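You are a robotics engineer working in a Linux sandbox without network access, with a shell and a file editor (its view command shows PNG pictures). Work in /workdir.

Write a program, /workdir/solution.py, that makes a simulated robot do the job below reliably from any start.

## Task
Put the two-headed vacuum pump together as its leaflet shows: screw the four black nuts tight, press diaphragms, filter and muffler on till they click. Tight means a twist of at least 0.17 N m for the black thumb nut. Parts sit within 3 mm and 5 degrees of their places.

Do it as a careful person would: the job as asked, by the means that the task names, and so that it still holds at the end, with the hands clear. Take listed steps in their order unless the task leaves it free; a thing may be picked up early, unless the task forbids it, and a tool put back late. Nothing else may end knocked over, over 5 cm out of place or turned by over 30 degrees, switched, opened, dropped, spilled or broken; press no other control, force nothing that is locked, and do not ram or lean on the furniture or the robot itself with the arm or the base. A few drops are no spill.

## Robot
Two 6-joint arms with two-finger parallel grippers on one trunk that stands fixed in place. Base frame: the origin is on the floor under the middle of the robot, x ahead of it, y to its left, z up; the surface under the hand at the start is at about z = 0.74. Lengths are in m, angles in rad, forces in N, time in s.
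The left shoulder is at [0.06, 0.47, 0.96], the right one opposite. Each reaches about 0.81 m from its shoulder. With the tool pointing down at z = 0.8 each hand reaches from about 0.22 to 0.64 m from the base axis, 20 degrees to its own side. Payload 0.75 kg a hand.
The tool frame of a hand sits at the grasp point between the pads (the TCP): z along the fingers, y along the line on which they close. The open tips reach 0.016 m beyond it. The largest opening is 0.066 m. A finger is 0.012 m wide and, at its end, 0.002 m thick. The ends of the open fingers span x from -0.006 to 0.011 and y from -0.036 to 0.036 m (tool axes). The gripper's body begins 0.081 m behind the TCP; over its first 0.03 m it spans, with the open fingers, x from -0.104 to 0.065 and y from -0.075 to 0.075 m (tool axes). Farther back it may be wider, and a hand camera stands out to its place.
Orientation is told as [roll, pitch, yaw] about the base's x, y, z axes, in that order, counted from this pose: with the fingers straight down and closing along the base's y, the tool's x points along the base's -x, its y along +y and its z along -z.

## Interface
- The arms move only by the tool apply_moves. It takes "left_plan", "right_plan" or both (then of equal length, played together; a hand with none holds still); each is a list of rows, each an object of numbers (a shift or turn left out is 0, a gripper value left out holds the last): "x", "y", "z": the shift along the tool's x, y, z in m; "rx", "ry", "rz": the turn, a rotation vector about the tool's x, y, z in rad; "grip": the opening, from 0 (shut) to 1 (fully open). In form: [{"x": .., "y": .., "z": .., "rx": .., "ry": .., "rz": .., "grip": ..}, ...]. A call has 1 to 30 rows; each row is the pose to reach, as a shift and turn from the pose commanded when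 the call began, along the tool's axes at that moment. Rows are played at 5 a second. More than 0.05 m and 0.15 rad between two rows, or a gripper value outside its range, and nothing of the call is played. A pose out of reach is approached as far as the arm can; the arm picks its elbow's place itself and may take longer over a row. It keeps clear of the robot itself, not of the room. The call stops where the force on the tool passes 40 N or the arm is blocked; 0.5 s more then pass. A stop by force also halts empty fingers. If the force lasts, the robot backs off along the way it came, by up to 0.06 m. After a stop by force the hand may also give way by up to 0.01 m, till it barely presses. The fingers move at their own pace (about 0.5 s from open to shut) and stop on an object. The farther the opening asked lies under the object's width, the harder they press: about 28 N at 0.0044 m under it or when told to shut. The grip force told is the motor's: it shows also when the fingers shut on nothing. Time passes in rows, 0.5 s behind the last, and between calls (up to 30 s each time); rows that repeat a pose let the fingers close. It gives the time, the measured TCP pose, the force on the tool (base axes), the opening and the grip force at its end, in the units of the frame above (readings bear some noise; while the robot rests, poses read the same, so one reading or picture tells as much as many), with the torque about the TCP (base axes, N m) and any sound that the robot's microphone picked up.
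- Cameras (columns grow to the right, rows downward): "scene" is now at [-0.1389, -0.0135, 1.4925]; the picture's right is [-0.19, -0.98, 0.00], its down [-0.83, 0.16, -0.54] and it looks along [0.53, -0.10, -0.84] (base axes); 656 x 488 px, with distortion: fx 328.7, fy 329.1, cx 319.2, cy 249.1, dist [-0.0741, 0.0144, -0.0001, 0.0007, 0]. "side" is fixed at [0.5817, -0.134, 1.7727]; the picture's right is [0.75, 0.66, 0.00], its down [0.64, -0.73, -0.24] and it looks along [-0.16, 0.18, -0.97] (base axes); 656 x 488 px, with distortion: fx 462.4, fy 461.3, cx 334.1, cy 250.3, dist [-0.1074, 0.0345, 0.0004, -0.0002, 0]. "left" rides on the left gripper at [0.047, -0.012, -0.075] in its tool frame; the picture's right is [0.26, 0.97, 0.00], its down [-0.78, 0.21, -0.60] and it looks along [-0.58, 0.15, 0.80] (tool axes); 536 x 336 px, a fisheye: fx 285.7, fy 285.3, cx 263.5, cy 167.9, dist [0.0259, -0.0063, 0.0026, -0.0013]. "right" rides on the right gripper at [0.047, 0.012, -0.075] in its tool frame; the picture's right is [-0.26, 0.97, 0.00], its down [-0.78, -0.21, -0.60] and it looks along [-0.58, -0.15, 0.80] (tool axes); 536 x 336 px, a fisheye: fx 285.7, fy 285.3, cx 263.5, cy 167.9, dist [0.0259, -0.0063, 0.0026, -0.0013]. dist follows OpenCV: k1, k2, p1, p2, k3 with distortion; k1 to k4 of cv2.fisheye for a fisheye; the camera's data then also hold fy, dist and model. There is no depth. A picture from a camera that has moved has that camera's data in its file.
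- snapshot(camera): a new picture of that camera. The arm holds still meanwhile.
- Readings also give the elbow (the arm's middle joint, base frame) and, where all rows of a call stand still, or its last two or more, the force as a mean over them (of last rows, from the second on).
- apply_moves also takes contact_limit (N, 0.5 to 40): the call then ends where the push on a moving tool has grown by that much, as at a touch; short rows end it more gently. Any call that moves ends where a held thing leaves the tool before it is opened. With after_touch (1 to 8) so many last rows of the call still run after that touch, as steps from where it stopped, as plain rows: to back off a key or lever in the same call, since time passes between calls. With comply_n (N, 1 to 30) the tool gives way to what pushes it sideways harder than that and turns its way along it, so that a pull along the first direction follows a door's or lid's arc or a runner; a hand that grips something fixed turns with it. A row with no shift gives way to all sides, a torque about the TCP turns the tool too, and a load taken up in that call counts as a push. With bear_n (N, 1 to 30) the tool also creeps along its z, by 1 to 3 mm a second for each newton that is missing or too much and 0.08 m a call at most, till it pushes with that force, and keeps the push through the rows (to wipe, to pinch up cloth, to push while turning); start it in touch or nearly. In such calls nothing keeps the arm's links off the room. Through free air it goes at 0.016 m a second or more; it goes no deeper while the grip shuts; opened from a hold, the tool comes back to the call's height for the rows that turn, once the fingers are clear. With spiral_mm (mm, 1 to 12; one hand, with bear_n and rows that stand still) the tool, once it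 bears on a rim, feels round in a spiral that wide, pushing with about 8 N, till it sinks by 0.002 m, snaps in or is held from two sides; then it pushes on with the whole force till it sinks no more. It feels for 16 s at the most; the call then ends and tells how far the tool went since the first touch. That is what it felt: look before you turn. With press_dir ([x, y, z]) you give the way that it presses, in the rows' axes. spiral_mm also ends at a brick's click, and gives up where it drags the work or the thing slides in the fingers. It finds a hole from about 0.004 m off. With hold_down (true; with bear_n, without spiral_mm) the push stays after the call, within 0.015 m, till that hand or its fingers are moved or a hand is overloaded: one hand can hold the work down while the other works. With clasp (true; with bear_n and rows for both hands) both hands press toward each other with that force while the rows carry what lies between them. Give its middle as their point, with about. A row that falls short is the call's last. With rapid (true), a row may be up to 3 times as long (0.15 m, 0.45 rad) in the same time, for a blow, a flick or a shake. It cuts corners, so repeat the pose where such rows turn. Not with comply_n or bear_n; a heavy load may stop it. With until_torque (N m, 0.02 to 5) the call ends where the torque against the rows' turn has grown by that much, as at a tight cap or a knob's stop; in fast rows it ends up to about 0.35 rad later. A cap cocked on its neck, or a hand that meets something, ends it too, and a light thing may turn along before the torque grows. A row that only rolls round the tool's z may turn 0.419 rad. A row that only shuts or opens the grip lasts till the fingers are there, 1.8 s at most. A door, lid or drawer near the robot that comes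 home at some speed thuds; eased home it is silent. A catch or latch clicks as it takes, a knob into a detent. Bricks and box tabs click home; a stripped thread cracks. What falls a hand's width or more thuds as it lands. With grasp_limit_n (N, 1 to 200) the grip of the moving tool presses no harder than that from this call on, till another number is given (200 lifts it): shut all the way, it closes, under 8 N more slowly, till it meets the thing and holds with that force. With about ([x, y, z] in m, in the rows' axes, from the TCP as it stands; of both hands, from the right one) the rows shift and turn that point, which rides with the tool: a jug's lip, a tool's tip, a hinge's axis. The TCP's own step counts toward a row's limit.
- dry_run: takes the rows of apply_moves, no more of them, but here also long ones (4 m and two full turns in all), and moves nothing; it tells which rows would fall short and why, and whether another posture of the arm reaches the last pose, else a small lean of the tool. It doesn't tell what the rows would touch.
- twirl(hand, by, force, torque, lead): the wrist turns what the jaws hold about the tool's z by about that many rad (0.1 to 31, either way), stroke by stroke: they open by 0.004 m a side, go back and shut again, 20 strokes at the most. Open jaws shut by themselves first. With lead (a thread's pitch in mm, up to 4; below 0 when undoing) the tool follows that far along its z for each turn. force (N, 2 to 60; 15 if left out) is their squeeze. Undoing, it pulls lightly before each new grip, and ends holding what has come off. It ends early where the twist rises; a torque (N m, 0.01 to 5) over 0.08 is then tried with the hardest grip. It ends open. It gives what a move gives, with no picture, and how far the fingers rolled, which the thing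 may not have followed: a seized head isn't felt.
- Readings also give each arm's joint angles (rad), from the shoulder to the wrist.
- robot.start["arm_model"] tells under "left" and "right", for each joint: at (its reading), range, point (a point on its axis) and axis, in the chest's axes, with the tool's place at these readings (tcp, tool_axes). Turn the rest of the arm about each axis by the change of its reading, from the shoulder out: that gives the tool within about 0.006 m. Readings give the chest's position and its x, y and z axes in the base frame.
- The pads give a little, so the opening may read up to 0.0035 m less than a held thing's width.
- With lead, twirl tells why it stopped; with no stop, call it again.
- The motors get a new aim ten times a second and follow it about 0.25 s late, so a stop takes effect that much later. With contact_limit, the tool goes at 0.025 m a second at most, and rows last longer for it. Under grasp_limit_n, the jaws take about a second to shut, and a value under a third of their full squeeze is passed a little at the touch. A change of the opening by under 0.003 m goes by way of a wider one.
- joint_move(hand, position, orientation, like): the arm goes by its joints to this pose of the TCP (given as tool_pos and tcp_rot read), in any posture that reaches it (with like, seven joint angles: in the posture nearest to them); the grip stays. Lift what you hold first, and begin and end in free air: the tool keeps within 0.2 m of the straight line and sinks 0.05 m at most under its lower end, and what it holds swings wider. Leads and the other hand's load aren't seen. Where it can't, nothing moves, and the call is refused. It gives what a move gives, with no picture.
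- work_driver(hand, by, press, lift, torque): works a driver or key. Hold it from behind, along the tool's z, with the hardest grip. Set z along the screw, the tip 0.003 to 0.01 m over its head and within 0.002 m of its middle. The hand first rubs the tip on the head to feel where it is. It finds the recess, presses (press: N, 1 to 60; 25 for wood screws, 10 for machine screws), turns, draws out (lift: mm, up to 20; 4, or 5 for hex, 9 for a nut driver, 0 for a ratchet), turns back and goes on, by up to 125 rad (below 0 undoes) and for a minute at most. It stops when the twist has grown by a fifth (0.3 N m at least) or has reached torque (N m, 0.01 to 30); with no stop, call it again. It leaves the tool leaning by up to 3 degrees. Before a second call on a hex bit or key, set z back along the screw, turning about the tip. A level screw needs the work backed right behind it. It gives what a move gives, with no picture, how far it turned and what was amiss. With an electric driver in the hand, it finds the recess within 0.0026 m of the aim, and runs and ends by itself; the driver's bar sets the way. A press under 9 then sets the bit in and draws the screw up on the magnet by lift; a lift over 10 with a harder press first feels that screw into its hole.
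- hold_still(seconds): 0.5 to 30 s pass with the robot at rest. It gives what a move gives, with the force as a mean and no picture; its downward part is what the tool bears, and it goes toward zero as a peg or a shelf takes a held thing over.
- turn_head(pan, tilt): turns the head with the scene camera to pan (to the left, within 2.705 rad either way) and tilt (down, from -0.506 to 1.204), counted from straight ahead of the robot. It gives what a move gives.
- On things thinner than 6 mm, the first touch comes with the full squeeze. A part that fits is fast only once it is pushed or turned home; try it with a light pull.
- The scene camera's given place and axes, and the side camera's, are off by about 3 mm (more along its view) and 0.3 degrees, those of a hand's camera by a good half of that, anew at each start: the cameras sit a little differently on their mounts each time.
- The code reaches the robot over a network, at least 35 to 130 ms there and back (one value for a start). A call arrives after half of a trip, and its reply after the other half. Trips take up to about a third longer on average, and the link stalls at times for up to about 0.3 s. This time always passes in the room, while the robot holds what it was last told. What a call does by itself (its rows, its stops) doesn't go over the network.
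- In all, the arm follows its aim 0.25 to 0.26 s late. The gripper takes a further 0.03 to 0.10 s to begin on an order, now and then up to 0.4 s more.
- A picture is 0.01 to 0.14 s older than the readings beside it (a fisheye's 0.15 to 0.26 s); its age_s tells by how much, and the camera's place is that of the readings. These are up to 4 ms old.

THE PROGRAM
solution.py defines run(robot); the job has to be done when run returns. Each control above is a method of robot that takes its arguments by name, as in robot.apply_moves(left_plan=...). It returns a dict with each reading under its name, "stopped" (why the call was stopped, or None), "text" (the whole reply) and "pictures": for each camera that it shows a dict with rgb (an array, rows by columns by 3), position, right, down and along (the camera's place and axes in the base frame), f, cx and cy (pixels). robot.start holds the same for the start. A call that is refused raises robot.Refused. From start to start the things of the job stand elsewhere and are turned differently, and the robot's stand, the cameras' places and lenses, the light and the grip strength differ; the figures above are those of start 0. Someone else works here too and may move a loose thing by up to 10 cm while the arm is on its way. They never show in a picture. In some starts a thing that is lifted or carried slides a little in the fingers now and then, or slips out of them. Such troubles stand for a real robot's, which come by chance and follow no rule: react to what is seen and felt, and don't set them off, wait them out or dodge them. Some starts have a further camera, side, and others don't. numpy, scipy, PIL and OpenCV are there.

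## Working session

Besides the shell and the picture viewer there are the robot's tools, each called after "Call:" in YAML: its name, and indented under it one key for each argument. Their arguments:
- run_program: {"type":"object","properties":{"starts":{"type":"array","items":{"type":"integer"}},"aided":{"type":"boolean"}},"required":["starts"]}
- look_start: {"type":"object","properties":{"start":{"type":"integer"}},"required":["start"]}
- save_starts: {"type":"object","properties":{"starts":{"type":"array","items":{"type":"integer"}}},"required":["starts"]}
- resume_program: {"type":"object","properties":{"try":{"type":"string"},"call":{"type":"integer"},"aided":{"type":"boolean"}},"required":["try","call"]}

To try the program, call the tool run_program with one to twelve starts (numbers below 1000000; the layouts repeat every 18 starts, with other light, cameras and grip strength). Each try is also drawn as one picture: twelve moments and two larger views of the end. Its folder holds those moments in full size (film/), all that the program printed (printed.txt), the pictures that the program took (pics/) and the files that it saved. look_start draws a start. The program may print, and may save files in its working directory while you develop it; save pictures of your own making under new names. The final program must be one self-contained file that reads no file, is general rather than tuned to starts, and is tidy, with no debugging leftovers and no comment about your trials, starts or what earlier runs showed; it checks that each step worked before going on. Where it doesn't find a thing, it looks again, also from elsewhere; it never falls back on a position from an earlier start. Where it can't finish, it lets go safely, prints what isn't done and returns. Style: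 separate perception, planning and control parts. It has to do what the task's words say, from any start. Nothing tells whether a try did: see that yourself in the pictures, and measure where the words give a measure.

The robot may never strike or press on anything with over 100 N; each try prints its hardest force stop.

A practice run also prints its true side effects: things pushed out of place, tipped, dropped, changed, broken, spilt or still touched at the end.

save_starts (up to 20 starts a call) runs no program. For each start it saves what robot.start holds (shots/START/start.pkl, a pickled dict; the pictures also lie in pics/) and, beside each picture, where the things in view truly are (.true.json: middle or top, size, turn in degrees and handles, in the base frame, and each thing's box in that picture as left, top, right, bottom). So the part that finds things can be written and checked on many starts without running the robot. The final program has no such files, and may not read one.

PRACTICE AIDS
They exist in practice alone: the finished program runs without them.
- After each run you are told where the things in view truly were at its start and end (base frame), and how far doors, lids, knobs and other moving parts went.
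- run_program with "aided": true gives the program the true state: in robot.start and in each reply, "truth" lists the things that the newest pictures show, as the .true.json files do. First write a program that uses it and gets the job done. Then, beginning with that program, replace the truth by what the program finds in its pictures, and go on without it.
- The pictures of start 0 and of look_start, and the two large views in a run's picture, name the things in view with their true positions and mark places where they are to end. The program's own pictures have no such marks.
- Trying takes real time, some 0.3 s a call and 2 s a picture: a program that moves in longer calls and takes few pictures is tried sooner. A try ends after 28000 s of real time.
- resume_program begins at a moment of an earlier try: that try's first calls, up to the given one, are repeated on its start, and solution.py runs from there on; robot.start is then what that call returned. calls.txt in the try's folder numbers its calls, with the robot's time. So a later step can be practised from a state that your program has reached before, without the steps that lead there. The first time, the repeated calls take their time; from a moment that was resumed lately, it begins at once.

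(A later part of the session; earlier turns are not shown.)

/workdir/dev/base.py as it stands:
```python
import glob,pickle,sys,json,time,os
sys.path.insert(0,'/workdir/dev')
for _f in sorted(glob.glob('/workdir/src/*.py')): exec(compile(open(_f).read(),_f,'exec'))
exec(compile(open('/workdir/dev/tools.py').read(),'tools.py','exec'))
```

```bash
cd /workdir; cat src/d_perception.py
```

```text
# ======================================================================
# Perception
# ======================================================================

GUESSED = np.array([8 * MM, 8 * MM, 0, 0, 0, 0.15])
LYING = np.array([2.5 * MM, 2.5 * MM, 0, 0, 0, 0.04])
STANDING = np.array([0.5 * MM, 0.5 * MM, 0, 0, 0, 0.003])
HELD = np.array([0.25 * MM, 0.25 * MM, 1.5 * MM, 0.03, 0.03, 0.015])
PLACED = np.array([0.5 * MM, 0.5 * MM, 2.0 * MM, 0.01, 0.01, 0.005])
FITTED = np.array([0.15 * MM, 0.15 * MM, 0, 0, 0, 0.002])
FINGER_BLADE = np.array([[9, 0, 16.5], [-1, 0, 16.3], [9, 1.5, 16.3], [-20.5, 5, -43], [22, 5, -34.5],
                         [21, 24.5, -41.5], [-21, 22, -45], [-23, 9, -76], [-22, 22, -75]]) * MM
FINGER_KNUCKLE = np.array([[16.5, 5, -32.5], [18.5, 24, -34], [21, 5.5, -40], [25.5, 28.5, -42], [23.5, 6, -46.5],
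                           [28, 26, -50.5], [17, 7, -69], [21, 24, -74], [-20, 7, -75], [-20, 22, -75]]) * MM
FINGER_EDGES = (((-2.4, 0.3, 11.7), (-15.6, 3.7, -27.3), (-1, 0, 0), 20),
                ((9.4, 2.3, 13.7), (15.4, 12.1, -13.5), (1, 0, 0), 16),
                ((1.0, 0.0, 16.2), (8.0, 0.2, 16.7), (0, 0, 1), 4))


def finger_mask(lens, mount, opening, size, margin):
    """The pixels of a hand's picture that its fingers cover."""
    mask = np.zeros(size, np.uint8)
    share = np.linspace(0, 1, 5)[:, None, None]
    for corners in (FINGER_BLADE, FINGER_KNUCKLE):
        i, j = np.triu_indices(len(corners), 1)
        points = (corners[i] * share + corners[j] * (1 - share)).reshape(-1, 3) + [0, opening / 2, 0]
        for side in (1, -1):
            pixels = lens.project(mount.inv(points * [1, side, 1]))
            cv2.fillConvexPoly(mask, cv2.convexHull(np.round(pixels).astype(np.int32)), 1)
    return cv2.dilate(mask, cv2.getStructuringElement(cv2.MORPH_ELLIPSE, (2 * margin + 1,) * 2)) > 0


def sample(image, pixels):
    """The image's values at these pixels, interpolated."""
    shape = pixels.shape[:-1]
    flat = pixels.reshape(-1, 2).astype(np.float32)
    count = len(flat)
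    flat = np.vstack([flat, np.zeros((-count % 1024, 2), np.float32)]).reshape(-1, 1024, 2)
    values = cv2.remap(image, flat, None, cv2.INTER_LINEAR, borderMode=cv2.BORDER_REPLICATE)
    return values.reshape(-1, *image.shape[2:])[:count].reshape(shape + image.shape[2:])


def find_mount(pictures, mount, opening):
    """Where a hand's camera truly sits on the tool, from the outline of the dark, open fingers in its pictures."""
    lens = Lens(pictures[0])
    points, along, outward = np.hstack([
        (np.linspace(a, b, n) * MM + [0, opening / 2, 0], [np.subtract(b, a)] * n, [out] * n) * np.array([1, side, 1])
        for a, b, out, n in FINGER_EDGES for side in (1, -1)])
    images = [cv2.GaussianBlur(picture["rgb"].max(2).astype(np.float32), (0, 0), 0.8) for picture in pictures]
    for width, step, gap in ((7 * MM, 1 * MM, 3.0), (1 * MM, 0.2 * MM, 1.2)):
        pixels, ahead, outside = [lens.project(mount.inv(points + 1e-4 * unit(d))) for d in (0 * along, along, outward)]
        normal = unit(ahead - pixels)[:, ::-1] * [1, -1]
        normal *= gap * np.sign(np.sum((outside - pixels) * normal, 1, keepdims=True))
        shifts = grid(*[(width, step)] * 3)
        pixels = lens.project(mount.inv(points - shifts[:, None]))
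        score = sum(np.clip(sample(image, pixels + normal) - sample(image, pixels - normal), 0, 70).sum(1)
                    for image in images)
        mount = mount.shifted(shifts[score.argmax()])
    return mount


TONES = ("mat", "dark", "red", "blue", "sky", "brass", "light")
CHROMA = np.array([[0.274, 0.397], [0.335, 0.347], [0.56, 0.23], [0.19, 0.32], [0.18, 0.37], [0.45, 0.39]])
MAT, DARK, LIGHT = map(TONES.index, ("mat", "dark", "light"))
KIN = np.array([TONES.index({"light": "dark", "sky": "blue"}.get(name, name)) for name in TONES])


def tones_of(rgb):
    """Sorts balanced colours into the tones, by their shares of red and green and by their brightness."""
    total = rgb.sum(-1) + 1e-3
    tone = np.linalg.norm(rgb[..., None, :2] / total[..., None, None] - CHROMA, axis=-1).argmin(-1)
    tone[(tone == MAT) & (total < 210)] = DARK
    tone[(tone == DARK) & (total > 570)] = LIGHT
    return tone


class Body:
    """A frame with a pose in its parent (or in the room). spread is the covariance that the last fit left."""

    def __init__(self, pose, parent=None):
        self.pose, self.parent, self.spread = pose, parent, np.zeros((6, 6))

    @property
    def place(self):
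        return self.pose if self.parent is None else self.parent.place @ self.pose

    @property
    def lineage(self):
        return [self] + (self.parent.lineage if self.parent else [])

    def pixel_motion(self, motion, points):
        """How pixels move with this body's three shifts and three turns, given how they move with its points."""
        axes = self.parent.place.R if self.parent else np.eye(3)
        return np.concatenate([motion @ axes, np.cross((points - self.place.p)[:, None], motion) @ axes], -1)


class Camera(Body):
    """A camera. Its gain makes the green mat in the given picture come out in the mat's own colour."""

    def __init__(self, picture, pose, parent=None):
        super().__init__(pose, parent)
        rgb = picture["rgb"].reshape(-1, 3).astype(float)
        green = (rgb[:, 1] > 1.2 * rgb[:, 0]) & (rgb[:, 1] > 0.98 * rgb[:, 2]) & (rgb[:, 1] > 50)
        self.gain = PAINT["mat"] / np.median(rgb[green], 0) if green.mean() > 0.01 else np.ones(3)


class Item(Body):
    """A part. play is one sigma of each shift and turn (in the room's axes) by which a fit may move it.

    edges and support tell how many of its edge points were last in view, and the share confirmed.
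    """

    def __init__(self, kind, pose, play=LYING):
        super().__init__(pose)
        self.kind, self.shape, self.play = kind, kind.shape, play
        self.edges, self.support = 0, 0.0

    def attach(self, parent, play):
        self.pose, self.parent, self.play = (parent.place.inv @ self.place if parent else self.place), parent, play

    def slack(self):
        """A square root of the covariance that its play amounts to; a round part doesn't turn about its axis."""
        root = np.kron(np.eye(2), self.parent.place.R.T if self.parent else np.eye(3)) * self.play
        if not self.kind.period:
            root[3:] -= np.outer(self.pose.R[:, 2], self.pose.R[:, 2]) @ root[3:]
        return root


class View:
    """A picture, its camera, and the pixels that are blind."""

    def __init__(self, picture, camera, blind=None):
        self.rgb = picture["rgb"].astype(np.float32)
        self.smooth = cv2.GaussianBlur(self.rgb, (0, 0), 0.6)
        self.tones = tones_of(self.smooth * camera.gain)
        self.lens, self.camera = Lens(picture), camera
        self.clear = np.zeros(self.rgb.shape[:2], bool)
        self.clear[2:-2, 2:-2] = True
        if blind is not None:
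            self.clear &= ~blind

    @property
    def eye(self):
        return self.camera.place.p

    def project(self, points):
        return self.lens.project(self.camera.place.inv(points))

    def rays(self, pixels):
        return self.lens.rays(pixels) @ self.camera.place.R.T

    def index(self, pixels):
        x, y = np.round(pixels[..., 0]).astype(int), np.round(pixels[..., 1]).astype(int)
        return np.clip(y, 0, self.clear.shape[0] - 1), np.clip(x, 0, self.clear.shape[1] - 1)

    def shows(self, pixels):
        return self.clear[self.index(pixels)]

    def on_plane(self, pixels, height):
        rays, eye = self.rays(pixels), self.eye
        return eye + rays * ((height - eye[2]) / np.minimum(rays[..., 2], -0.05))[..., None]


def cast_scene(eye, items, rays, chord=0.0):
    """For rays from eye: the depth of the first hit, the item hit and the colour to expect."""
    depth, owner = np.full(len(rays), np.inf), np.full(len(rays), -1)
    colour = np.tile(PAINT["mat"], (len(rays), 1))
    for index, item in enumerate(items):
        pose = item.place
        towards = pose(item.shape.middle) - eye
        near = np.flatnonzero(towards @ towards - (rays @ towards) ** 2 < item.shape.radius ** 2)
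        if len(near):
            d, which, face = item.shape.cast(pose.inv(eye), rays[near] @ pose.R, chord)
            first = d < depth[near]
            hit = near[first]
            depth[hit], owner[hit] = d[first], index
            colour[hit] = item.shape.colours[which[first], face[first]]
    return depth, owner, colour


class Edges:
    """The points on the items' edges that the view should show, and the change of colour across each.

    Edges between two black faces are left out: they hardly show.
    """

    def __init__(self, view, items, pitch=4.0):
        eye = view.eye
        points, tangents, owner = [np.zeros((0, 3))], [np.zeros((0, 3))], [np.zeros(0, int)]
        for index, item in enumerate(items):
            pose = item.place
            spacing = pitch * np.linalg.norm(pose(item.shape.middle) - eye) / view.lens.focal[0]
            p, t = item.shape.outline(pose.inv(eye), spacing)
            points.append(pose(p))
            tangents.append(t @ pose.R.T)
            owner.append(np.full(len(p), index))
        points, tangents, owner = np.vstack(points), np.vstack(tangents), np.concatenate(owner)
        pixels = view.project(points)
        ahead = unit(points - eye) @ view.camera.place.R[:, 2] > 0.3
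        keep = np.flatnonzero(view.shows(pixels) & ahead)
        reach = np.linalg.norm(points[keep] - eye, axis=1)
        keep = keep[cast_scene(eye, items, unit(points[keep] - eye), 0.05 * MM)[0] > reach - 0.6 * MM]
        self.view, self.points, self.owner, self.pixels = view, points[keep], owner[keep], pixels[keep]
        self.along = unit(view.project(self.points + tangents[keep] * 1e-4) - self.pixels)
        self.normal = self.along[:, ::-1] * [1, -1]
        self.change = np.zeros((len(keep), 3))
        if len(keep):
            beside = np.vstack([self.pixels + 1.2 * self.normal, self.pixels - 1.2 * self.normal])
            colour = cast_scene(eye, items, view.rays(beside))[2]
            self.change = colour[:len(keep)] - colour[len(keep):]
            black = (colour.max(1) > PAINT["hole"].max()) & (colour.max(1) <= PAINT["black"].max())
            self.keep(~black.reshape(2, -1).all(0))

    def keep(self, chosen):
        for name in ("points", "owner", "pixels", "along", "normal", "change"):
            setattr(self, name, getattr(self, name)[chosen])

    def strength(self, gradient):
        """How well colour gradients (point, candidate, rgb) across the edges agree with the expected change."""
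        size = np.linalg.norm(self.change, axis=1)[:, None]
        signed = np.einsum("nkc,nc->nk", gradient, unit(self.change))
        plain = np.linalg.norm(gradient, axis=-1)
        return np.where(size > 110, np.maximum(signed, 0), np.maximum(signed, 0.7 * plain))

    def match(self, width):
        """The offset along each normal to the likeliest edge in the picture, and its weight."""
        if not len(self.owner):
            return np.zeros(0), np.zeros(0)
        steps = np.arange(-width - 1.0, width + 1.01, 0.5)
        line = self.pixels[:, None] + steps[None, :, None] * self.normal[:, None]
        profile = sum(sample(self.view.smooth, line + s * self.along[:, None]) for s in (-1.0, 0.0, 1.0)) / 3
        strength = self.strength(profile[:, 2:] - profile[:, :-2])
        left, mid, right, offsets = strength[:, :-2], strength[:, 1:-1], strength[:, 2:], steps[2:-2]
        peak = (mid >= left) & (mid > right) & (mid > 3.0) & self.view.shows(line[:, 2:-2])
        score = peak * np.sqrt(np.minimum(mid, 60)) * np.exp(-(offsets / width) ** 2)
        rows, best = np.arange(len(score)), score.argmax(1)
        left, mid, right = left[rows, best], mid[rows, best], right[rows, best]
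        offset = offsets[best] + 0.25 * (left - right) / np.minimum(left - 2 * mid + right, -1e-6)
        found = score[rows, best] > 0
        return np.where(found, offset, 0.0), found * np.minimum(mid / 20, 1.0)

    def motion(self, items, bodies):
        """How each pixel moves as each body moves: (point, 2, body, 6)."""
        view = self.view
        slope = np.stack([view.project(self.points + d) - self.pixels for d in np.eye(3) * 1e-5], -1) / 1e-5
        result = np.zeros((len(self.owner), 2, len(bodies), 6))
        for index, body in enumerate(bodies):
            sign = (np.array([body in item.lineage for item in items], int) - (body in view.camera.lineage))[self.owner]
            own = sign != 0
            result[own, :, index] = body.pixel_motion(slope[own], self.points[own]) * sign[own, None, None]
        return result


def fit(view, items, slacks, searches=(6, 3, 2)):
    """Adjusts bodies till the items' edges agree with the picture.

    slacks gives, for each body that may move, a square root of the covariance of its pose.
    searches: how many pixels to either side an edge is sought, round by round.
    """
    bodies, roots = list(slacks), np.array(list(slacks.values()))
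    starts, state = [body.pose for body in bodies], np.zeros(6 * len(bodies))
    for search in searches:
        edges = Edges(view, items)
        offset, weight = edges.match(search)
        slope = np.einsum("nu,nubk->nbk", edges.normal, edges.motion(items, bodies))
        slope = np.einsum("nbk,bkj->nbj", slope, roots).reshape(len(offset), len(state))
        step = np.zeros(len(state))
        for width in np.geomspace(search * 0.7, max(0.5, search * 0.2), 5):
            w = weight / (1 + ((offset - slope @ step) / width) ** 2) ** 2
            spread = np.linalg.inv(slope.T @ (slope * w[:, None]) + np.eye(len(state)))
            step = spread @ (slope.T @ (w * offset) - state)
        state += step
        for index, (body, root) in enumerate(zip(bodies, roots)):
            own = slice(6 * index, 6 * index + 6)
            body.pose, body.spread = starts[index].moved(root @ state[own]), root @ spread[own, own] @ root.T
    confirmed = (weight > 0.2) & (np.abs(offset - slope @ step) < 1.0)
    for index, item in enumerate(items):
        item.edges = int((edges.owner == index).sum())
        item.support = confirmed[edges.owner == index].mean() if item.edges else 0.0


def refit(view, items, item, shifts):
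    """Fits one part anew from each of these shifts of it, and keeps the fit that the picture bears out best."""
    close = [other for other in items if np.linalg.norm(other.place.p - item.place.p) < 0.15]
    start, axes, fits = item.pose, item.parent.place.R if item.parent else np.eye(3), []
    for shift in shifts:
        item.pose = start.shifted(shift @ axes)
        fit(view, close, {item: 2 * item.slack()}, (5, 3, 2))
        fits.append((item.support * (item.edges > 10) - np.linalg.norm(shift), item.pose, item.support))
    _, item.pose, item.support = max(fits, key=lambda each: each[0])
    if item.support < 0.5:
        item.pose = start


def scan(view, items, body, steps):
    """Tries these steps on a body and keeps the one with which the edges agree best."""
    edges = Edges(view, items, 6.0)
    moving = np.flatnonzero(np.abs(edges.motion(items, [body])).sum((1, 2, 3)) > 0)
    if len(moving) < 6:
        return
    edges.keep(moving[::max(1, len(moving) // 250)])
    pixels = edges.pixels[:, None] + np.einsum("nuk,sk->nsu", edges.motion(items, [body])[:, :, 0], steps)
    soft, across = cv2.GaussianBlur(view.rgb, (0, 0), 1.3), 1.5 * edges.normal[:, None]
    strength = edges.strength(sample(soft, pixels + across) - sample(soft, pixels - across))
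    score = np.where(view.shows(pixels), np.sqrt(np.minimum(strength, 70)), 2.0).sum(0)
    body.pose = body.pose.moved(steps[score.argmax()])


def grid(*ranges):
    """All combinations of values; each range is (half its width, its step)."""
    axes = [np.arange(-round(width / step), round(width / step) + 1) * step for width, step in ranges]
    return np.stack(np.meshgrid(*axes, indexing="ij"), -1).reshape(-1, len(ranges))


def sweep_aim(view, items, body, angle):
    """Finds the aim of the camera that this body carries, when it may be off by this angle."""
    turns = grid((angle, 0.009), (angle, 0.009), (angle * 0.6, 0.035)) @ view.camera.place.R.T
    scan(view, items, body, np.hstack([np.cross(view.eye - body.pose.p, turns), turns]))


class Likeness:
    """How far a picture bears out an item's colours.

    seen: the share of it, and of the pixels round it, that should show. inside: how well it has its colours there.
    around: the share of the pixels round it that don't have its tone. ground: the share of them that show the mat.
    """

    def __init__(self, view, item, items):
        self.seen = self.inside = self.around = self.ground = 0.0
        shape, eye, size = item.shape, view.eye, np.array(view.clear.shape[::-1])
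        if unit(item.place(shape.middle) - eye) @ view.camera.place.R[:, 2] < 0.5:
            return
        corners = view.project(item.place(shape.middle + grid(*[(1, 1)] * 3) * (shape.high - shape.low) / 2))
        low, high = np.maximum(corners.min(0), -80), np.minimum(corners.max(0), size + 80)
        if np.any(high <= low):
            return
        step = int(np.sqrt(np.prod(high - low) / 2500)) + 1
        lattice = np.stack(np.meshgrid(*[np.arange(int(a) - 4 * step, b + 4 * step, step) for a, b in zip(low, high)]))
        pixels = lattice.reshape(2, -1).T
        rays = view.rays(pixels)
        depth, _, colour = cast_scene(eye, [item], rays)
        free = view.shows(pixels) & (cast_scene(eye, [i for i in items if i is not item], rays)[0] >= depth)
        own = np.isfinite(depth)
        near, far = [cv2.dilate(own.reshape(lattice.shape[1:]).astype(np.uint8), np.ones((n, n))).ravel() > 0
                     for n in (3, 7)]
        if np.sum(own & free) * step ** 2 >= 25:
            found, expected, ring = KIN[view.tones[view.index(pixels)]], KIN[tones_of(colour)], far & ~near
            self.seen = np.mean(free[own | ring])
            self.inside = np.mean(np.where(found == expected, 1.0, 0.4 * (found != MAT))[own & free])
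            beside = np.append(found[ring & free], MAT)
            self.around, self.ground = np.mean(beside != KIN[TONES.index(item.kind.tone)]), np.mean(beside == MAT)

    @property
    def merit(self):
        return self.inside * self.around


def patches(view, chosen, height):
    """The patches of the chosen pixels, laid out at a height: (middle, length, heading) of each."""
    mask = cv2.morphologyEx(chosen.astype(np.uint8), cv2.MORPH_OPEN, np.ones((2, 2)))
    contours, tree = cv2.findContours(mask, cv2.RETR_CCOMP, cv2.CHAIN_APPROX_NONE)
    found = []
    for number, contour in enumerate(contours):
        if len(contour) > 7 and tree[0, number, 3] < 0:
            middle, sides, angle = cv2.minAreaRect(view.on_plane(contour[:, 0] - 0.5, height)[:, :2].astype(np.float32))
            found.append((np.array(middle), max(sides), np.radians(angle + 90 * (sides[1] > sides[0]))))
    return found


def unexplained(view, items):
    """The pixels that show neither the mat nor a known item."""
    strange, covered = (view.tones != MAT) & view.clear, np.zeros(view.clear.shape, np.uint8)
    rows, columns = np.nonzero(strange)
    if len(rows):
        covered[rows, columns] = cast_scene(view.eye, items, view.rays(np.column_stack([columns, rows])))[1] >= 0
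    return strange & ~cv2.dilate(covered, np.ones((5, 5))).astype(bool)


def guesses(view, kind, strange):
    """Poses at which a part of this kind may be lying."""
    def toned(name):
        return patches(view, strange & (view.tones == TONES.index(name)), TABLE + kind.mark)

    if kind is DRIVE:
        reds, blues = [[middle for middle, length, _ in toned(name) if 0.02 < length < 0.1] for name in ("red", "blue")]
        return [level([*(red + blue) / 2, TABLE], np.arctan2(red[0] - blue[0], blue[1] - red[1])) @ Pose([0.05, 0, 0])
                for red in reds for blue in blues if abs(np.linalg.norm(red - blue) - 2 * BLOCK_Y * MM) < 0.02]
    deep, wide, height = kind.shape.high - kind.shape.low
    size, across = max(deep, wide), np.pi / 2 * (wide > deep)
    found = toned(kind.tone) + patches(view, strange, TABLE + min(kind.mark, height / 2))
    return [level([*middle, TABLE], heading + across + extra) for middle, length, heading in found
            for extra in ((0, np.pi) if kind.period > np.pi else (0,))
            if 0.45 * size < length < 1.25 * size + 2.5 * height]


def detect(view, kind, poses, items):
    """The part of this kind that the picture shows best near one of these poses, or None."""
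    best, best_merit = None, 0.0
    for pose in poses:
        item = Item(kind, pose, GUESSED)
        close = [other for other in items if np.linalg.norm(other.place.p - pose.p) < 0.3]
        if Likeness(view, item, close).merit < 0.45:
            continue
        fit(view, close + [item], {item: item.slack()}, (5, 3, 2, 2))
        like = Likeness(view, item, close)
        merit = like.merit + 0.2 * item.support
        plain = like.seen > 0.7 and like.inside > 0.62 and like.around > 0.8 and like.ground > 0.45
        if plain and item.support > 0.6 and merit > best_merit:
            best, best_merit = item, merit
    return best


class Bench:
    """What is known of the parts, kept up from picture to picture. The drive is the landmark for all else."""

    def __init__(self):
        self.items, self.drive, self.origin = [], None, None
        self.overview, self.open_ground = None, None

    def others(self, item):
        return [other for other in self.items if other is not item]

    def loose(self, kinds=PARTS):
        return [item for item in self.items if item.kind in kinds and item.parent is None]

    def missing(self):
        return [kind for kind in (DRIVE,) + PARTS if sum(item.kind is kind for item in self.items) < kind.count]

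    def track(self, view, carrier, root, searches):
        """Fits the parts and the camera's carrier to a picture; root is the slack of that carrier."""
        before = {item: item.pose for item in self.items}
        fit(view, self.items, {carrier: root, **{item: item.slack() for item in self.items}}, searches)
        for item in self.items:
            if item.support < 0.45 or item.edges < 10:
                item.pose = before[item]

    def review(self, view):
        """Forgets the loose parts that the picture shows to be gone, and looks for those that are missing."""
        for item in self.loose():
            if item.support < 0.7:
                like = Likeness(view, item, self.items)
                if like.seen > 0.75 and (like.inside < 0.5 or max(like.around, item.support) < 0.4):
                    self.items.remove(item)
        strange = unexplained(view, self.items) if self.missing() else None
        for kind in self.missing():
            while kind in self.missing() and (self.drive or kind is DRIVE):
                item = detect(view, kind, list(filter(self.within, guesses(view, kind, strange))), self.items)
                if item is None:
                    break
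                item.play = STANDING if kind is DRIVE else LYING
                if kind is DRIVE:
                    self.drive, self.origin = item, item.pose
                self.items.append(item)
                strange = unexplained(view, self.items)

    def within(self, pose):
        """Whether a place belongs to this kit's part of the bench."""
        return 0.2 < pose.p[0] < 0.9 and abs(pose.p[1] - (self.drive.pose.p[1] if self.drive else 0.0)) < 0.44

    def map_ground(self, view):
        """Keeps, from a picture of the whole bench, where nothing but the mat and the known parts are."""
        other = cv2.morphologyEx(unexplained(view, self.items).astype(np.uint8), cv2.MORPH_OPEN, np.ones((2, 2)))
        self.overview, self.open_ground = view, view.clear & (other == 0)

    def on_mat(self, points):
        return self.open_ground[self.overview.index(self.overview.project(points))].all(-1)
```

```bash
cd /workdir; cat src/e_planning.py
```

```text
# ======================================================================
# Planning
# ======================================================================

JOINTS = [0, 1, 3, 4, 5, 6]
WRIST_TO_TCP = 0.2
EASY_REACH = 0.575
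RELAY_COST, STROKE_COST, HARD = 6.0, 5.0, 19.0
PAD, HEEL = np.array([4.0, 0.0, 14.0]) * MM, np.array([9.0, 0.0, 16.4]) * MM
TILTS = np.radians(np.r_[8:48:4, 48:61:3])


class ArmModel:
    """An arm's kinematics, and a running estimate of how far its tool truly lies from where it is read.

    That offset is taken as linear in errors of the joints, of the tool's mount and of the base, and in sag;
    a last term holds what is left, and fades as the hand moves on.
    """
    LEFTOVER = np.array([0.7 * MM] * 3 + [0.004] * 3)

    def __init__(self, start, side):
        model, chest = start["arm_model"][side], np.array(start["chest position"])
        self.zero, self.limits = np.array(model["at"])[JOINTS], np.array(model["range"])[JOINTS]
        self.points, self.axes = np.array(model["point"])[JOINTS] + chest, unit(np.array(model["axis"])[JOINTS])
        self.home = Pose(model["tcp"] + chest, orthonormal(np.array(model["tool_axes"]).T))
        self.shoulder = self.points[1]
        sigma = np.r_[[0.04] * 6, [0.03] * 4, [3 * MM] * 3, [0.01] * 3, [8 * MM] * 3, [0.015] * 3, self.LEFTOVER]
        self.errors, self.doubt = np.zeros(len(sigma)), np.diag(sigma ** 2)
        for q in ([0.3, 0.8, 0.8, 0, 1.1, 0], [0.8, 0.5, 1.2, 0, 1.4, 0.7], [0.8, 0.9, 0.7, 0, 1.0, 0]):
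            shift = self.terms(*self.forward(np.array(q)))[:3]
            gain = self.doubt @ shift.T @ np.linalg.inv(shift @ self.doubt @ shift.T + np.eye(3) * (12 * MM) ** 2)
            self.doubt -= gain @ shift @ self.doubt

    def forward(self, q):
        """The tool's pose as it would be read, and the Jacobian."""
        R, t, axes, points = np.eye(3), np.zeros(3), np.empty((6, 3)), np.empty((6, 3))
        for i, (axis, point) in enumerate(zip(self.axes, self.points)):
            axes[i], points[i] = R @ axis, R @ point + t
            R = R @ turn(axis * (q[i] - self.zero[i]))
            t = points[i] - R @ point
        pose = Pose(t, R) @ self.home
        return pose, np.vstack([np.cross(axes, pose.p - points).T, axes.T])

    @staticmethod
    def terms(pose, jacobian):
        sag = jacobian[:, 1:5] * jacobian[2, 1:5] * [1, 1, 4, 4]
        return np.hstack([jacobian, sag, np.kron(np.eye(2), pose.R), np.eye(6), np.eye(6)])

    def offset(self, q):
        """The step from the read pose to the true one, and its covariance."""
        terms = self.terms(*self.forward(q))
        return terms @ self.errors, terms @ self.doubt @ terms.T

    def learn(self, q, offset, spread):
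        """Takes over what a picture has told of the offset."""
        terms = self.terms(*self.forward(q))
        before = terms @ self.doubt @ terms.T
        gain = self.doubt @ terms.T @ np.linalg.inv(before)
        self.errors = self.errors + gain @ (offset - terms @ self.errors)
        self.doubt = self.doubt - gain @ (before - spread) @ gain.T

    def fade(self, travel):
        kept = np.r_[np.ones(len(self.errors) - 6), [np.exp(-travel / 0.12)] * 6]
        self.errors = self.errors * kept
        self.doubt = self.doubt * np.outer(kept, kept)
        self.doubt[-6:, -6:] += np.diag((1 - kept[-6:] ** 2) * self.LEFTOVER ** 2 + (0.12 * self.LEFTOVER) ** 2)

    def heading(self, point):
        return np.arctan2(point[1] - self.shoulder[1], point[0] - self.shoulder[0])

    def stretch(self, pose):
        return np.linalg.norm(pose.p - WRIST_TO_TCP * pose.R[:, 2] - self.shoulder)

    def solve(self, target, guess=None, true=True):
        """The joint readings that put the tool at this pose (true, or as read), or None."""
        if self.stretch(target) > 0.63:
            return None
        if guess is None:
            swing = (self.heading(target.p) - self.heading(self.home.p)) * self.axes[0, 2]
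            guess = [self.zero[0] + swing, 0.7, 1.0, 0.0, 1.1, 0.0]
        q = np.array(guess, float)
        for _ in range(25):
            pose, jacobian = self.forward(q)
            miss = (pose.moved(self.terms(pose, jacobian) @ self.errors) if true else pose).step_to(target)
            if np.abs(miss).max() < 2e-5:
                q[5] = wrap(q[5])
                return q if np.all((q > self.limits[:, 0]) & (q < self.limits[:, 1])) else None
            step = np.linalg.solve(jacobian.T @ jacobian + 1e-6 * np.eye(6), jacobian.T @ miss)
            q += step * min(1.0, 0.5 / np.abs(step).max())
            q[2] = max(q[2], 0.35)
        return None

    def strain(self, target):
        """A cost for how awkward this pose is to the arm; infinite out of reach."""
        q = self.solve(target)
        if q is None:
            return np.inf
        stretch = self.stretch(self.forward(q)[0])
        excess = np.array([(stretch - EASY_REACH) / 0.01, (0.6 - q[4]) / 0.2, (q[1] - self.limits[1, 1] + 0.08) / 0.03])
        return np.inf if excess.max() > 1.75 else np.sum(np.maximum(excess, 0) ** 2)


def box_points(x, y, z, pitch):
    """Points over the faces of a box (mm)."""
    cells = np.stack(np.meshgrid(*[np.linspace(a, b, int((b - a) / pitch) + 2) for a, b in (x, y, z)]), -1)
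    cells = cells.reshape(-1, 3)
    return cells[np.any((cells == cells.min(0)) | (cells == cells.max(0)), 1)] * MM


def finger_points():
    slices = []
    for back in np.r_[0:36:3, 36:97:6]:
        x = (max(-23, -1 - 0.34 * back), 9 + 0.25 * back if back < 50 else 28)
        slices.append(box_points(x, (0, min(28, 2.2 + 0.36 * back)), (16.4 - back, 16.4 - back), 4))
    return np.unique(np.vstack(slices), axis=0)


FINGER = finger_points()
HAND_BODY = np.vstack([box_points((-22, 22), (-75, 75), (-106, -81), 8), box_points((44, 66), (-24, 24), (-97, -77), 8),
                       box_points((-48, 22), (-22, 22), (-160, -106), 14),
                       box_points((-104, -60), (-22, 22), (-150, -105), 12),
                       box_points((-30, 30), (-30, 30), (-240, -160), 20)])
ROBOT_BASE = Item(Kind("robot's base", Shape([box((-200, 215), (-700, 700), (0, 845), "black")]), 1, "dark", 0, 0), Pose())


def finger_pair(opening):
    finger = FINGER + [0, opening / 2, 0]
    return np.vstack([finger, finger * [1, -1, 1]])


def gaps(points, obstacles, reach):
    """The least distance of the points from each obstacle that they come within reach of."""
    found = []
    for item in obstacles + [ROBOT_BASE]:
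        local = item.place.inv(points)
        near = np.all((local > item.shape.low - reach) & (local < item.shape.high + reach), 1)
        if near.any():
            found.append(item.shape.distance(local[near]).min())
    return found


def crowding(tool, opening, obstacles):
    """A cost for how near the hand comes to other things; infinite where it would touch one."""
    fingers, body = finger_pair(opening), tool(HAND_BODY)
    ends = fingers[:, 2] > 3 * MM
    spare = np.r_[np.array(gaps(tool(fingers[ends]), obstacles, 0.01)) - 0.8 * MM,
                  np.array(gaps(tool(fingers[~ends]), obstacles, 0.01)) - 2.5 * MM,
                  np.array(gaps(body, obstacles, 0.015) + [body[:, 2].min() - TABLE]) - 6 * MM]
    return np.inf if spare.min() < 0 else np.sum((np.maximum(0.0, 6 * MM - spare) / (3 * MM)) ** 2)


def grip_pose(hold, tilt, heading):
    """The tool's pose in the frame of a part that it holds, leaning by tilt and pointing along heading."""
    R = turn([0, -tilt, 0]) @ TOOL_DOWN
    return level(hold.at, heading) @ Pose([-(R @ PAD)[0], 0, hold.tips - (R @ HEEL)[2]], R)


def backed_off(tool, distance):
    """The pose from which the hand comes to this one: above it and a little behind."""
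    return tool.shifted(distance * unit(UP - tool.R[:, 2]))


def lean_cost(tilt):
    return (tilt / 0.25) ** 2


class Site:
    """A place at which an arm is to take a part up or put it down, with room to lift it by rise."""

    def __init__(self, model, pose, obstacles, rise=0.03):
        self.model, self.pose, self.rise = model, pose, rise
        self.obstacles = [item for item in obstacles if np.linalg.norm(item.place.p - pose.p) < 0.35]
        self.known = {}

    def cost(self, tool, opening):
        """How awkward it is to stand at this pose with the fingers open, and to come and go."""
        lifted = tool.shifted(self.rise * UP)
        if max(self.model.stretch(tool), self.model.stretch(lifted)) > EASY_REACH + 0.04:
            return np.inf
        cost = 0.0
        for term in (lambda: self.model.strain(tool), lambda: crowding(tool, opening, self.obstacles),
                     lambda: self.model.strain(lifted),
                     lambda: crowding(backed_off(tool, 0.015), opening, self.obstacles)):
            if np.isfinite(cost):
                cost += term()
        return cost

    def options(self, hold, tilt):
        """The cost of each heading (in the part's frame) along which the hand can hold the part here."""
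        if (hold, tilt) not in self.known:
            aside = wrap(hold.headings + self.pose.yaw - self.model.heading(self.pose.p))
            costs = {heading: 0.6 * angle ** 2 + self.cost(self.pose @ grip_pose(hold, tilt, heading), hold.opening)
                     for heading, angle in zip(hold.headings, aside) if abs(angle) < 1.4 or len(aside) == 2}
            self.known[hold, tilt] = {heading: cost for heading, cost in costs.items() if np.isfinite(cost)}
        return self.known[hold, tilt]

    def effort(self, hold):
        """The least cost of holding the part here, the lean's included."""
        least = np.inf
        for tilt in TILTS:
            if lean_cost(tilt) < least - 1:
                least = min([least] + [lean_cost(tilt) + cost for cost in self.options(hold, tilt).values()])
        return least


class Transfer:
    """One carry of a part by one arm: the hold, the tool's pose in the part's frame, and where it is let go."""

    def __init__(self, cost, item, model, hold, grip, goal):
        self.cost, self.item, self.model, self.hold, self.grip, self.goal = cost, item, model, hold, grip, goal

    @property
    def is_relay(self):
        return self.goal.p[2] < TABLE + 0.01


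def cheapest(plans):
    return min(filter(None, plans), key=lambda plan: plan.cost, default=None)


def plan_transfer(item, hold, source, goal):
    """The best way to carry a part from one site to another with this hold, or None."""
    best = None
    sites = sorted((source, goal), key=lambda site: -len(site.known))
    for tilt in TILTS:
        least = lean_cost(tilt) + 8 * (hold is not item.kind.holds[0])
        if best and best.cost < least + 1:
            break
        if all(site.options(hold, tilt) for site in sites):
            for take, take_cost in source.options(hold, tilt).items():
                for give, give_cost in goal.options(hold, tilt).items():
                    cost = least + take_cost + give_cost
                    if (give == take or not item.kind.period) and (not best or cost < best.cost):
                        best = Transfer(cost, item, source.model, hold, grip_pose(hold, tilt, take),
                                        goal.pose @ level((0, 0, 0), give - take))
    return best


def likenesses(kind, pose):
    """The poses that are as good as this one to a part of this kind."""
    return [pose, pose @ level((0, 0, 0), np.pi)] if kind.period == np.pi else [pose]


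def free_spots(bench, item, models, shunned=None):
    """Poses at which there is room to lay a part down, away from the shunned part; the handiest for these arms first."""
    size = (item.shape.high - item.shape.low)[:2] / (2 * MM)
    outline = box_points((-size[0] - 12, size[0] + 12), (-size[1] - 12, size[1] + 12), (0, 0), 12)
    places = np.pad(grid((0.15, 0.015), (0.32, 0.02)), ((0, 0), (0, 1))) + [0.46, 0.0, TABLE]
    if shunned:
        places = places[np.linalg.norm(places - shunned.place.p, axis=1) > 0.2]
    far = sum(np.maximum(0, np.linalg.norm((places - model.shoulder)[:, :2], axis=1) - 0.55) ** 2 for model in models)
    handiness = far / 0.04 ** 2 + np.linalg.norm(places - item.place.p, axis=1) / 0.15
    spots = []
    for yaw in (np.radians([0, -25, 25, -50, 50, -75, 75]) if item.kind.period else [0.0]):
        points = places[:, None] + level((0, 0, 0), yaw)(outline)
        room = np.min([other.shape.distance(other.place.inv(points + 5 * MM * UP)).min(1) - 0.03 * (other is bench.drive)
                       for other in bench.others(item)], 0)
        cost = handiness + np.maximum(0, 0.02 - room) / 0.005 + 2 * yaw ** 2
        spots += [(cost[i], level(places[i], yaw)) for i in np.flatnonzero((room > 0) & bench.on_mat(points))]
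    return [pose for _, pose in sorted(spots, key=lambda spot: spot[0])]


class Errand:
    """The ways in which the arms can bring a loose part to a seat."""

    def __init__(self, bench, item, seat, models):
        self.bench, self.item, self.obstacles = bench, item, bench.others(item)
        self.sources = [Site(model, item.place, self.obstacles) for model in models]
        self.goals = [Site(model, pose, self.obstacles, seat.mouth + 0.012)
                      for model in models for pose in likenesses(item.kind, bench.drive.pose @ seat.pose)]

    def direct(self):
        return cheapest(plan_transfer(self.item, self.item.kind.holds[0], source, goal)
                        for source in self.sources for goal in self.goals if source.model is goal.model)

    def relay(self, shunned=None):
        """The carry to a spot on the mat from which the part can go on; its cost counts both carries."""
        item, main, relays = self.item, self.item.kind.holds[0], []
        takers = [(source, hold) for source in self.sources for hold in item.kind.holds if source.effort(hold) < np.inf]
        goals = sorted([goal for goal in self.goals if goal.effort(main) < np.inf], key=lambda goal: goal.effort(main))
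        if not takers or not goals:
            return None
        taker = min(takers, key=lambda pair: pair[0].effort(pair[1]))[0]
        for spot in free_spots(self.bench, item, {taker.model, goals[0].model}, shunned)[:80]:
            second = cheapest(plan_transfer(item, main, Site(goal.model, spot, self.obstacles), goal) for goal in goals)
            first = second and cheapest(plan_transfer(item, hold, source, Site(source.model, pose, self.obstacles))
                                        for source, hold in takers for pose in likenesses(item.kind, spot))
            if first:
                first.cost += second.cost + RELAY_COST
                relays.append(first)
            if len(relays) == 5:
                break
        return cheapest(relays)

    def effort(self, obstacles):
        """How hard the part would be to take up among these obstacles."""
        return min(Site(source.model, source.pose, obstacles).effort(hold)
                   for source in self.sources for hold in self.item.kind.holds)

    def drive_shift(self):
        """Where the drive would leave the most room beside the part, without touching another."""
        drive, place = self.bench.drive, self.item.place.p
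        shoulder = min((source.model.shoulder for source in self.sources), key=lambda p: np.linalg.norm(p - place))
        lane = place + np.linspace(0, 0.06, 7)[:, None] * unit((shoulder - place) * [1, 1, 0]) + 0.02 * UP
        foot = box_points(*zip(drive.shape.low[:2] / MM, drive.shape.high[:2] / MM), (3, 3), 8)
        best, best_worth = drive.pose, -np.inf
        for shift in grid((0.04, 0.005), (0.04, 0.005)):
            pose = self.bench.origin.shifted([*shift, 0])
            if np.hypot(*shift) < 0.041 and shift[0] <= 0:
                room = np.array(gaps(pose(foot), self.bench.loose(), 0.04) + [0.04])
                worth = drive.shape.distance(pose.inv(lane)).mean() + 0.5 * shift[0] - 0.3 * np.sum(0.04 - room.clip(0, 0.04))
                if room.min() > 4 * MM and worth > best_worth:
                    best, best_worth = pose, worth
        return best

    def clearing(self):
        """The carry of a neighbour, or the shift of the drive, that makes the part easier to take up; or None."""
        bench, models, drive = self.bench, [source.model for source in self.sources], self.bench.drive
        shifted = Item(DRIVE, self.drive_shift())
        gains = {other: self.effort([each for each in self.obstacles if each is not other]) for other in bench.loose()
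                 if 0 < np.linalg.norm(other.place.p - self.item.place.p) < 0.17}
        gains[drive] = self.effort([each for each in self.obstacles if drive not in each.lineage] + [shifted])
        other = min(gains, key=gains.get)
        if gains[other] >= self.effort(self.obstacles) - RELAY_COST:
            return None
        if other is not drive:
            return Errand(bench, other, nearest_seat(bench, other), models).relay(self.item)
        return cheapest(plan_transfer(drive, hold, Site(model, drive.pose, bench.loose()),
                                      Site(model, shifted.pose, bench.loose())) for model in models for hold in BY_BLOCK)


def nearest_seat(bench, item):
    return min((seat for seat in SEATS if seat.kind is item.kind),
               key=lambda seat: np.linalg.norm(bench.drive.pose(seat.pose.p) - item.place.p))


def plan_fetch(bench, item, seat, models):
    """The next carry that helps a loose part to its seat: there, to a handier spot, or of something in its way."""
    errand = Errand(bench, item, seat, models)
    plan = errand.direct()
    if not plan or plan.cost > 2 * RELAY_COST:
        plan = cheapest([plan, errand.relay()])
    if not plan or (plan.cost > HARD and errand.effort(errand.obstacles) > 0.8 * HARD):
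        plan = errand.clearing() or plan
    return plan


def plan_strokes(model, pose, obstacles):
    """The lean and the two headings between which the hand can turn a nut that sits at this pose."""
    hold, site, best = NUT.holds[0], Site(model, level(pose.p, model.heading(pose.p)), obstacles, 6 * MM), None
    headings = np.radians(np.arange(-72, 73, 4))
    for tilt in TILTS[:9]:
        tools = [site.pose @ grip_pose(hold, tilt, heading) for heading in headings]
        easy = np.r_[False, [site.cost(tool, hold.opening) < STROKE_COST for tool in tools], False]
        for low, high in np.flatnonzero(np.diff(easy)).reshape(-1, 2):
            worth = headings[high - 1] - headings[low] - 2.5 * tilt
            if high - low > 5 and (not best or worth > best[0]):
                best = (worth, tilt, site.pose.yaw + headings[high - 1], site.pose.yaw + headings[low])
    return best and best[1:]


def between(start, end, shares):
    step = start.step_to(end)
    return [start.moved(share * step) for share in shares]


def plan_route(start, end, opening, load, obstacles):
    """The two poses by way of which the hand gets from start to end, as low as there is room.

    load is the part that it carries, or None.
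    """
    points = np.vstack([finger_pair(opening), HAND_BODY])[::2]
    if load:
        points = np.vstack([points, load.pose(box_points(*zip(load.shape.low / MM, load.shape.high / MM), 8))])

    def raised(tool, height):
        rise = max(0.0, height - tool(points)[:, 2].min())
        return tool.shifted(rise * UP - 0.25 * rise * unit(tool.R[:, 2] * [1, 1, 0]))

    margin = min([12 * MM] + [gap - MM for tool in (start, end) for gap in gaps(tool(points), obstacles, 0.012)])
    for height in TABLE + np.arange(0.025 if load else 0.055, 0.2, 0.015):
        way = raised(start, height), raised(end, height)
        shares = np.linspace(0, 1, int(span(*way) / 0.012) + 2)
        if all(min(gaps(tool(points), obstacles, 0.012) + [1]) > max(margin, 6 * MM) for tool in between(*way, shares)):
            break
    return way
```

```bash
cd /workdir; cat dev/devlog.py dev/x9.py dev/build.py dev/tools.py dev/lay.py; ls runs
```

```text
import io,traceback
class Spy:
    """counts calls, keeps replies"""
    def __init__(s,robot,n=0): s._r=robot; s.start=robot.start; s.Refused=robot.Refused; s.n=n; s.truth=robot.start.get('truth'); s.t=0; s.last=None; s.w0=time.time()
    def __getattr__(s,name):
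        f=getattr(s._r,name)
        def call(**kw):
            r=f(**kw); s.n+=1
            if name!='snapshot':
                s.t=r['time_s']; s.last=r
                ex=[l for l in r['text'].split('\n') if l and not l.startswith(('time_s','left_','right_','chest','head','left joints','right joints','stops so far'))]
                if ex or r['stopped']: print(f'   ! call {s.n} t={s.t}',r['stopped'],ex)
            if r.get('truth'): s.truth=r['truth']
            return r
        return call
def things(job):
    T=job.robot.truth; return (T['things'] if isinstance(T,dict) else T) or []
def true_rel(job,item):
    T=things(job); D=[t for t in T if t['name']=='pump drive']; C=[t for t in T if t['name']==item.kind.name]
    if not D or not C: return ''
    d=true_pose(D[0]); est=job.bench.drive.place.inv@item.place
    t=min(C,key=lambda t:np.linalg.norm((d.inv@true_pose(t)).p-est.p)); r=d.inv@true_pose(t)
    return f"TRUE {(r.p*1e3).round(0)} yaw {np.degrees(r.yaw):.0f} tilt {t['tilt']}"
_look=Job.look
def look(self,arm,*a,**kw):
    JOB[0]=self
    b=arm.tool.pose; before=list(self.bench.items); t0=time.process_time()
    v=_look(self,arm,*a,**kw); n=self.robot.n; items=self.bench.items
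    cv2.imwrite(f'v{n:04d}.jpg',overlay(v,items,1.5),[cv2.IMWRITE_JPEG_QUALITY,85])
    held=[i for i in items if i.parent is arm.tool or i.play is PLACED]
    print(f' look v{n:04d} t{self.robot.t} {arm.side[0]} jump',mm6(b.step_to(arm.tool.pose)),' '.join(f'{i.kind.name.split()[-1][:4]}{i.edges}:{i.support:.1f}' for i in items if i.edges>25 and (i.support<.7 or i in held)),
          *[f'| grip {mm6(np.r_[i.pose.p,0,0,0])[:3] if i.parent is arm.tool else ""} at {mm6(Pose().step_to(self.bench.drive.place.inv@i.place))} {true_rel(self,i)}' for i in held],
          *[f'| NEW {i.kind.name} {i.place.p[:2]*1e3}' for i in items if i not in before],*[f'| GONE {i.kind.name} {i.place.p[:2]*1e3}' for i in before if i not in items],flush=True)
    return v
Job.look=look
_overlook=Job.overlook
def overlook(self):
    _overlook(self); cv2.imwrite(f'v{self.robot.n:04d}.jpg',overlay(self.bench.overview,self.bench.items,2))
    print(f' overlook v{self.robot.n:04d}',[(i.kind.name[-6:],*(i.place.p[:2]*1e3).round().tolist()) for i in self.bench.items],'missing',[k.name for k in self.bench.missing()],flush=True)
Job.overlook=overlook
def spy_on(name):
    f=getattr(Arm,name)
    def g(self,*a,**k):
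        r=f(self,*a,**k); job=JOB[0]; it=job.load(self)
        if it: print(f'    {name} c{job.robot.n}',a[-1] if name!='settle' else r,(job.bench.drive.place.inv(it.place.p)*1e3).round(1),'F',self.wrench[:3].round())
        return r
    setattr(Arm,name,g)
JOB=[None]
for _n in ('press','feel_round','settle'): spy_on(_n)
_assemble=Job.assemble
_follow=Arm.follow
def follow(self,path,**kw):
    q0=self.q
    r=_follow(self,path,**kw)
    if VERBOSE[0]: print(f'    c{self.robot.n} {self.side[0]} n{len(path)} dq',((path[-1]-q0)*1e3).round(0),'miss',((path[-1]-self.q)*1e3).round(1),mm6(self.reading.step_to(self.model.forward(path[-1])[0]))[:3],'F',self.wrench,self.opening)
    return r
Arm.follow=follow
VERBOSE=[0]
def named():
    g=globals(); D={id(v):('g',k) for k,v in g.items() if isinstance(v,(type,Kind,np.ndarray)) and getattr(v,'__module__',None) in (g['__name__'],None)}
    D.update({id(s):('s',s.name) for s in SEATS}); D.update({id(k.shape):('h',k.name) for k in KINDS.values()})
    return D
def checkpoint(job,tag):
    D=named()
    class P(pickle.Pickler):
        def persistent_id(s,o): return ('r',) if o is job.robot else D.get(id(o))
    n=job.robot.n
    with open(f'ck{n:04d}.pkl','wb') as f: P(f).dump((job,n))
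    print(f'== CHECKPOINT {n} t{job.robot.t} cpu{time.process_time():.0f} wall{time.time()-job.robot.w0:.0f} {tag}',flush=True)
def restore(path,robot):
    class U(pickle.Unpickler):
        def persistent_load(s,i): return robot if i[0]=='r' else globals()[i[1]] if i[0]=='g' else KINDS[i[1]].shape if i[0]=='h' else [x for x in SEATS if x.name==i[1]][0]
    job,robot.n=U(open(path,'rb')).load()
    for arm in job.arms:
        if arm.side+'_tool_pos' in robot.start:
            arm.take_in(robot.start); arm.order=arm.q+arm.lag(arm.q).mean(0); arm.adrift=True; arm.push=np.zeros(6)
    return job
_carry=Job.carry_out
def carry_out(self,plan,seat):
    checkpoint(self,f'{seat.name}: {plan.item.kind.name} from {(plan.item.place.p[:2]*1e3).round()} {"LR"[plan.model is self.arms[1].model]} cost {plan.cost:.0f} tilt {180-np.degrees(plan.grip.lean):.0f} hold {plan.item.kind.holds.index(plan.hold)} to {(plan.goal.p*1e3).round()}')
    return _carry(self,plan,seat)
Job.carry_out=carry_out
_screw=Job.screw_down
def screw_down(self,seat):
    checkpoint(self,'screw '+seat.name); return _screw(self,seat)
Job.screw_down=screw_down
_run=run
def run(robot):
    robot=Spy(robot)
    if RESUME:
        job=restore(RESUME,robot); Job.__init__=lambda self,r:self.__dict__.update(job.__dict__)
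    _run(robot)
    print('END calls',robot.n,'t',robot.t,'cpu',time.process_time())
RESUME=None
RESUME='/workdir/runs/014_start1/ck0305.pkl'
def nut_truth(self,nut):
    T=things(self); D=[t for t in T if t['name']=='pump drive']; C=[t for t in T if 'nut' in t['name'] and t['centre'][2]>0.8]
    return [(t['foot_top_z'][0],t['yaw'],t['tilt']) for t in C],[(t['centre'][:2],t['yaw']) for t in D]
def assemble(self):
    robot=self.robot; JOB[0]=self
    for s in self.filled.values(): s.play=FITTED
    self.bench.items.remove(self.filled[SEATS[3]])
    a=self.arms[0]; a.glide(backed_off(a.tool.pose,0.03),free=False); a.anchor(a.q); self.overlook()
    seat=SEATS[9]; self.fill(seat); nut=self.filled[seat]; arm=self.busy; hold=NUT.holds[0]
    tilt,first,last=plan_strokes(arm.model,nut.place,self.bench.others(nut)); print('strokes',np.degrees([tilt,first,last]))
    grip=grip_pose(hold,tilt,0)
    def tool_at(h): return level(nut.place.p,h)@grip
    nut.play=np.array([.05*MM,.05*MM,.7*MM,0,0,0])
    self.close_in(arm,nut,nut.place.inv@tool_at(first),hold.opening)
    def stroke(force,pace,back=True):
        nf=int(abs(first-last)/pace)+2; nb=int(abs(first-last)/pace/1.3)+2
        hb=list(last+(first-last)*eased(nb)) if back else []
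        hf=list(first+(last-first)*eased(nf))
        shut=24*MM-4.4*MM*force/28
        H=[last]*back+hb+[first]+hf
        op=[hold.opening]*(back+len(hb))+[shut]*(1+len(hf))
        y=arm.yielding(-1.5*UP)
        push=np.outer([0]*(back+len(hb)+1)+[1]*len(hf),y)
        t0,w0=robot.t,time.time()
        arm.trace([tool_at(h) for h in H],free=False,opening=op,push=push,rapid=True)
        tau=arm.model.forward(arm.q)[1].T@arm.wrench
        print(f'STROKE c{robot.n} f{force} p{pace} dt{robot.t-t0:.1f} wall{time.time()-w0:.1f} w{arm.opening*1e3:.1f} sq{arm.squeeze} tau',tau[[0,3,4,5]],'Tz',arm.wrench[5],'miss',mm6(arm.miss(tool_at(last),PAD)))
    total=0; k=0
    while total*0.94<6.05*2*np.pi:
        stroke(13,0.3,k>0); k+=1; total+=abs(first-last)
        if k%5==1: self.look(arm); print('      ',nut_truth(self,nut),nut.pose.p*1e3)
    self.look(arm); print('      ',nut_truth(self,nut),nut.pose.p*1e3)
    mid=(first+last)/2; h=last
    for lim in (0.1,0.15,0.2,0.25,0.3,0.4,None,None):
        arm.grip(hold.opening)
        arm.trace([tool_at(h+(mid+0.5-h)*s) for s in eased(8)],free=False,rapid=True); self.look(arm)
        arm.settle(tool_at(mid+0.5),ROUGH)
        arm.grip(0.0); w0=arm.wrench.copy()
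        opt={'until_torque':lim} if lim else {}
        ok=arm.trace([tool_at(mid+0.5-1.0*s) for s in np.arange(1,15)/14],free=False,**opt)
        h=np.arctan2(-arm.tool.pose.R[0,1],arm.tool.pose.R[1,1])
        tau=arm.model.forward(arm.q)[1].T@arm.wrench
        self.look(arm); print('PROBE',lim,'ran' if ok else 'STOPPED','turned',np.degrees(mid+0.5-h).round(),'sq',arm.squeeze,arm.opening,'Tz',w0[5],arm.wrench[5],'roll',tau[5].round(2),nut_truth(self,nut))
    arm.follow([arm.q]*2,free=False); arm.grip(hold.opening); self.back_off(arm); nut.play=FITTED
    for seat in SEATS[10:]:
        try: self.fill(seat); self.filled[seat].play=FITTED
        except Trouble as t: print('TROUBLE',t); break
    self.use(None)
Job.assemble=assemble
import sys,glob
src=''.join(open(f).read() for f in sorted(glob.glob('/workdir/src/*.py')))
if len(sys.argv)>1:
    src+='\n\n'+open('/workdir/dev/tools.py').read()+''.join(open('/workdir/dev/'+f).read() for f in sys.argv[1:])
open('/workdir/solution.py','w').write(src)
compile(src,'solution.py','exec')
import glob,pickle,sys,json,time,os
sys.path.insert(0,'/workdir/dev')
from sheet import sheet
np.set_printoptions(precision=2,suppress=True,linewidth=190)
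def overlay(view,items,scale=1):
    im=cv2.resize(view.rgb[:,:,::-1].astype(np.uint8),None,fx=scale,fy=scale,interpolation=cv2.INTER_CUBIC)
    E=Edges(view,items)
    o,w=E.match(2)
    for p,a,b in zip(E.pixels,o,w):
        c=(0,255,255) if b>0.2 and abs(a)<1 else (255,0,255)
        cv2.circle(im,tuple(np.round(((p+.5)*scale-.5)*16).astype(int)),int(8*min(scale,2)),c,-1,cv2.LINE_AA,4)
    return np.ascontiguousarray(im[::-1,::-1]) if view.lens.fisheye else im
KINDS={k.name:k for k in (DRIVE,PLATE,BLUE_HEAD,RED_HEAD,PIPE,DIAPHRAGM,NUT,FILTER,MUFFLER)}
def true_pose(t): return level([t['centre'][0],t['centre'][1],t['foot_top_z'][0]],np.radians(t['yaw']+90))
def mm6(v): return np.r_[v[:3]*1e3,np.degrees(v[3:])].round(1)
def start_of(n): return pickle.load(open(f'/workdir/shots/{n}/start.pkl','rb'))
def truth_of(n):
    T={}
    for f in glob.glob(f'/workdir/shots/{n}/pics/*.true.json'):
        for t in json.load(open(f))['things']: T[t['name'],tuple(t['centre'])]=t
    return list(T.values())
exec(open('/workdir/dev/base.py').read())
for n in range(18):
    T=truth_of(n)
    print(n,' '.join(f"{t['name'].split()[0][:3]}{t['name'].split()[-1][:2]}({t['centre'][0]*1e3:.0f},{t['centre'][1]*1e3:.0f},{t['yaw']+90:.0f})" for t in sorted(T,key=lambda t:t['name']) if t['name'] in KINDS))
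print(set(t['name'] for n in range(18) for t in truth_of(n)))
002_start0
003_start0
004_start0
005_start0
006_start0
006_start1
006_start2
007_start0
008_start12
009_start2
010_start12
011_start0
011_start10
011_start13
011_start9
012_start12
012_start6
013_start1
013_start12
014_start1
014_start12
015_start1
016_start1
017_start1
018_start1
019_start1
```

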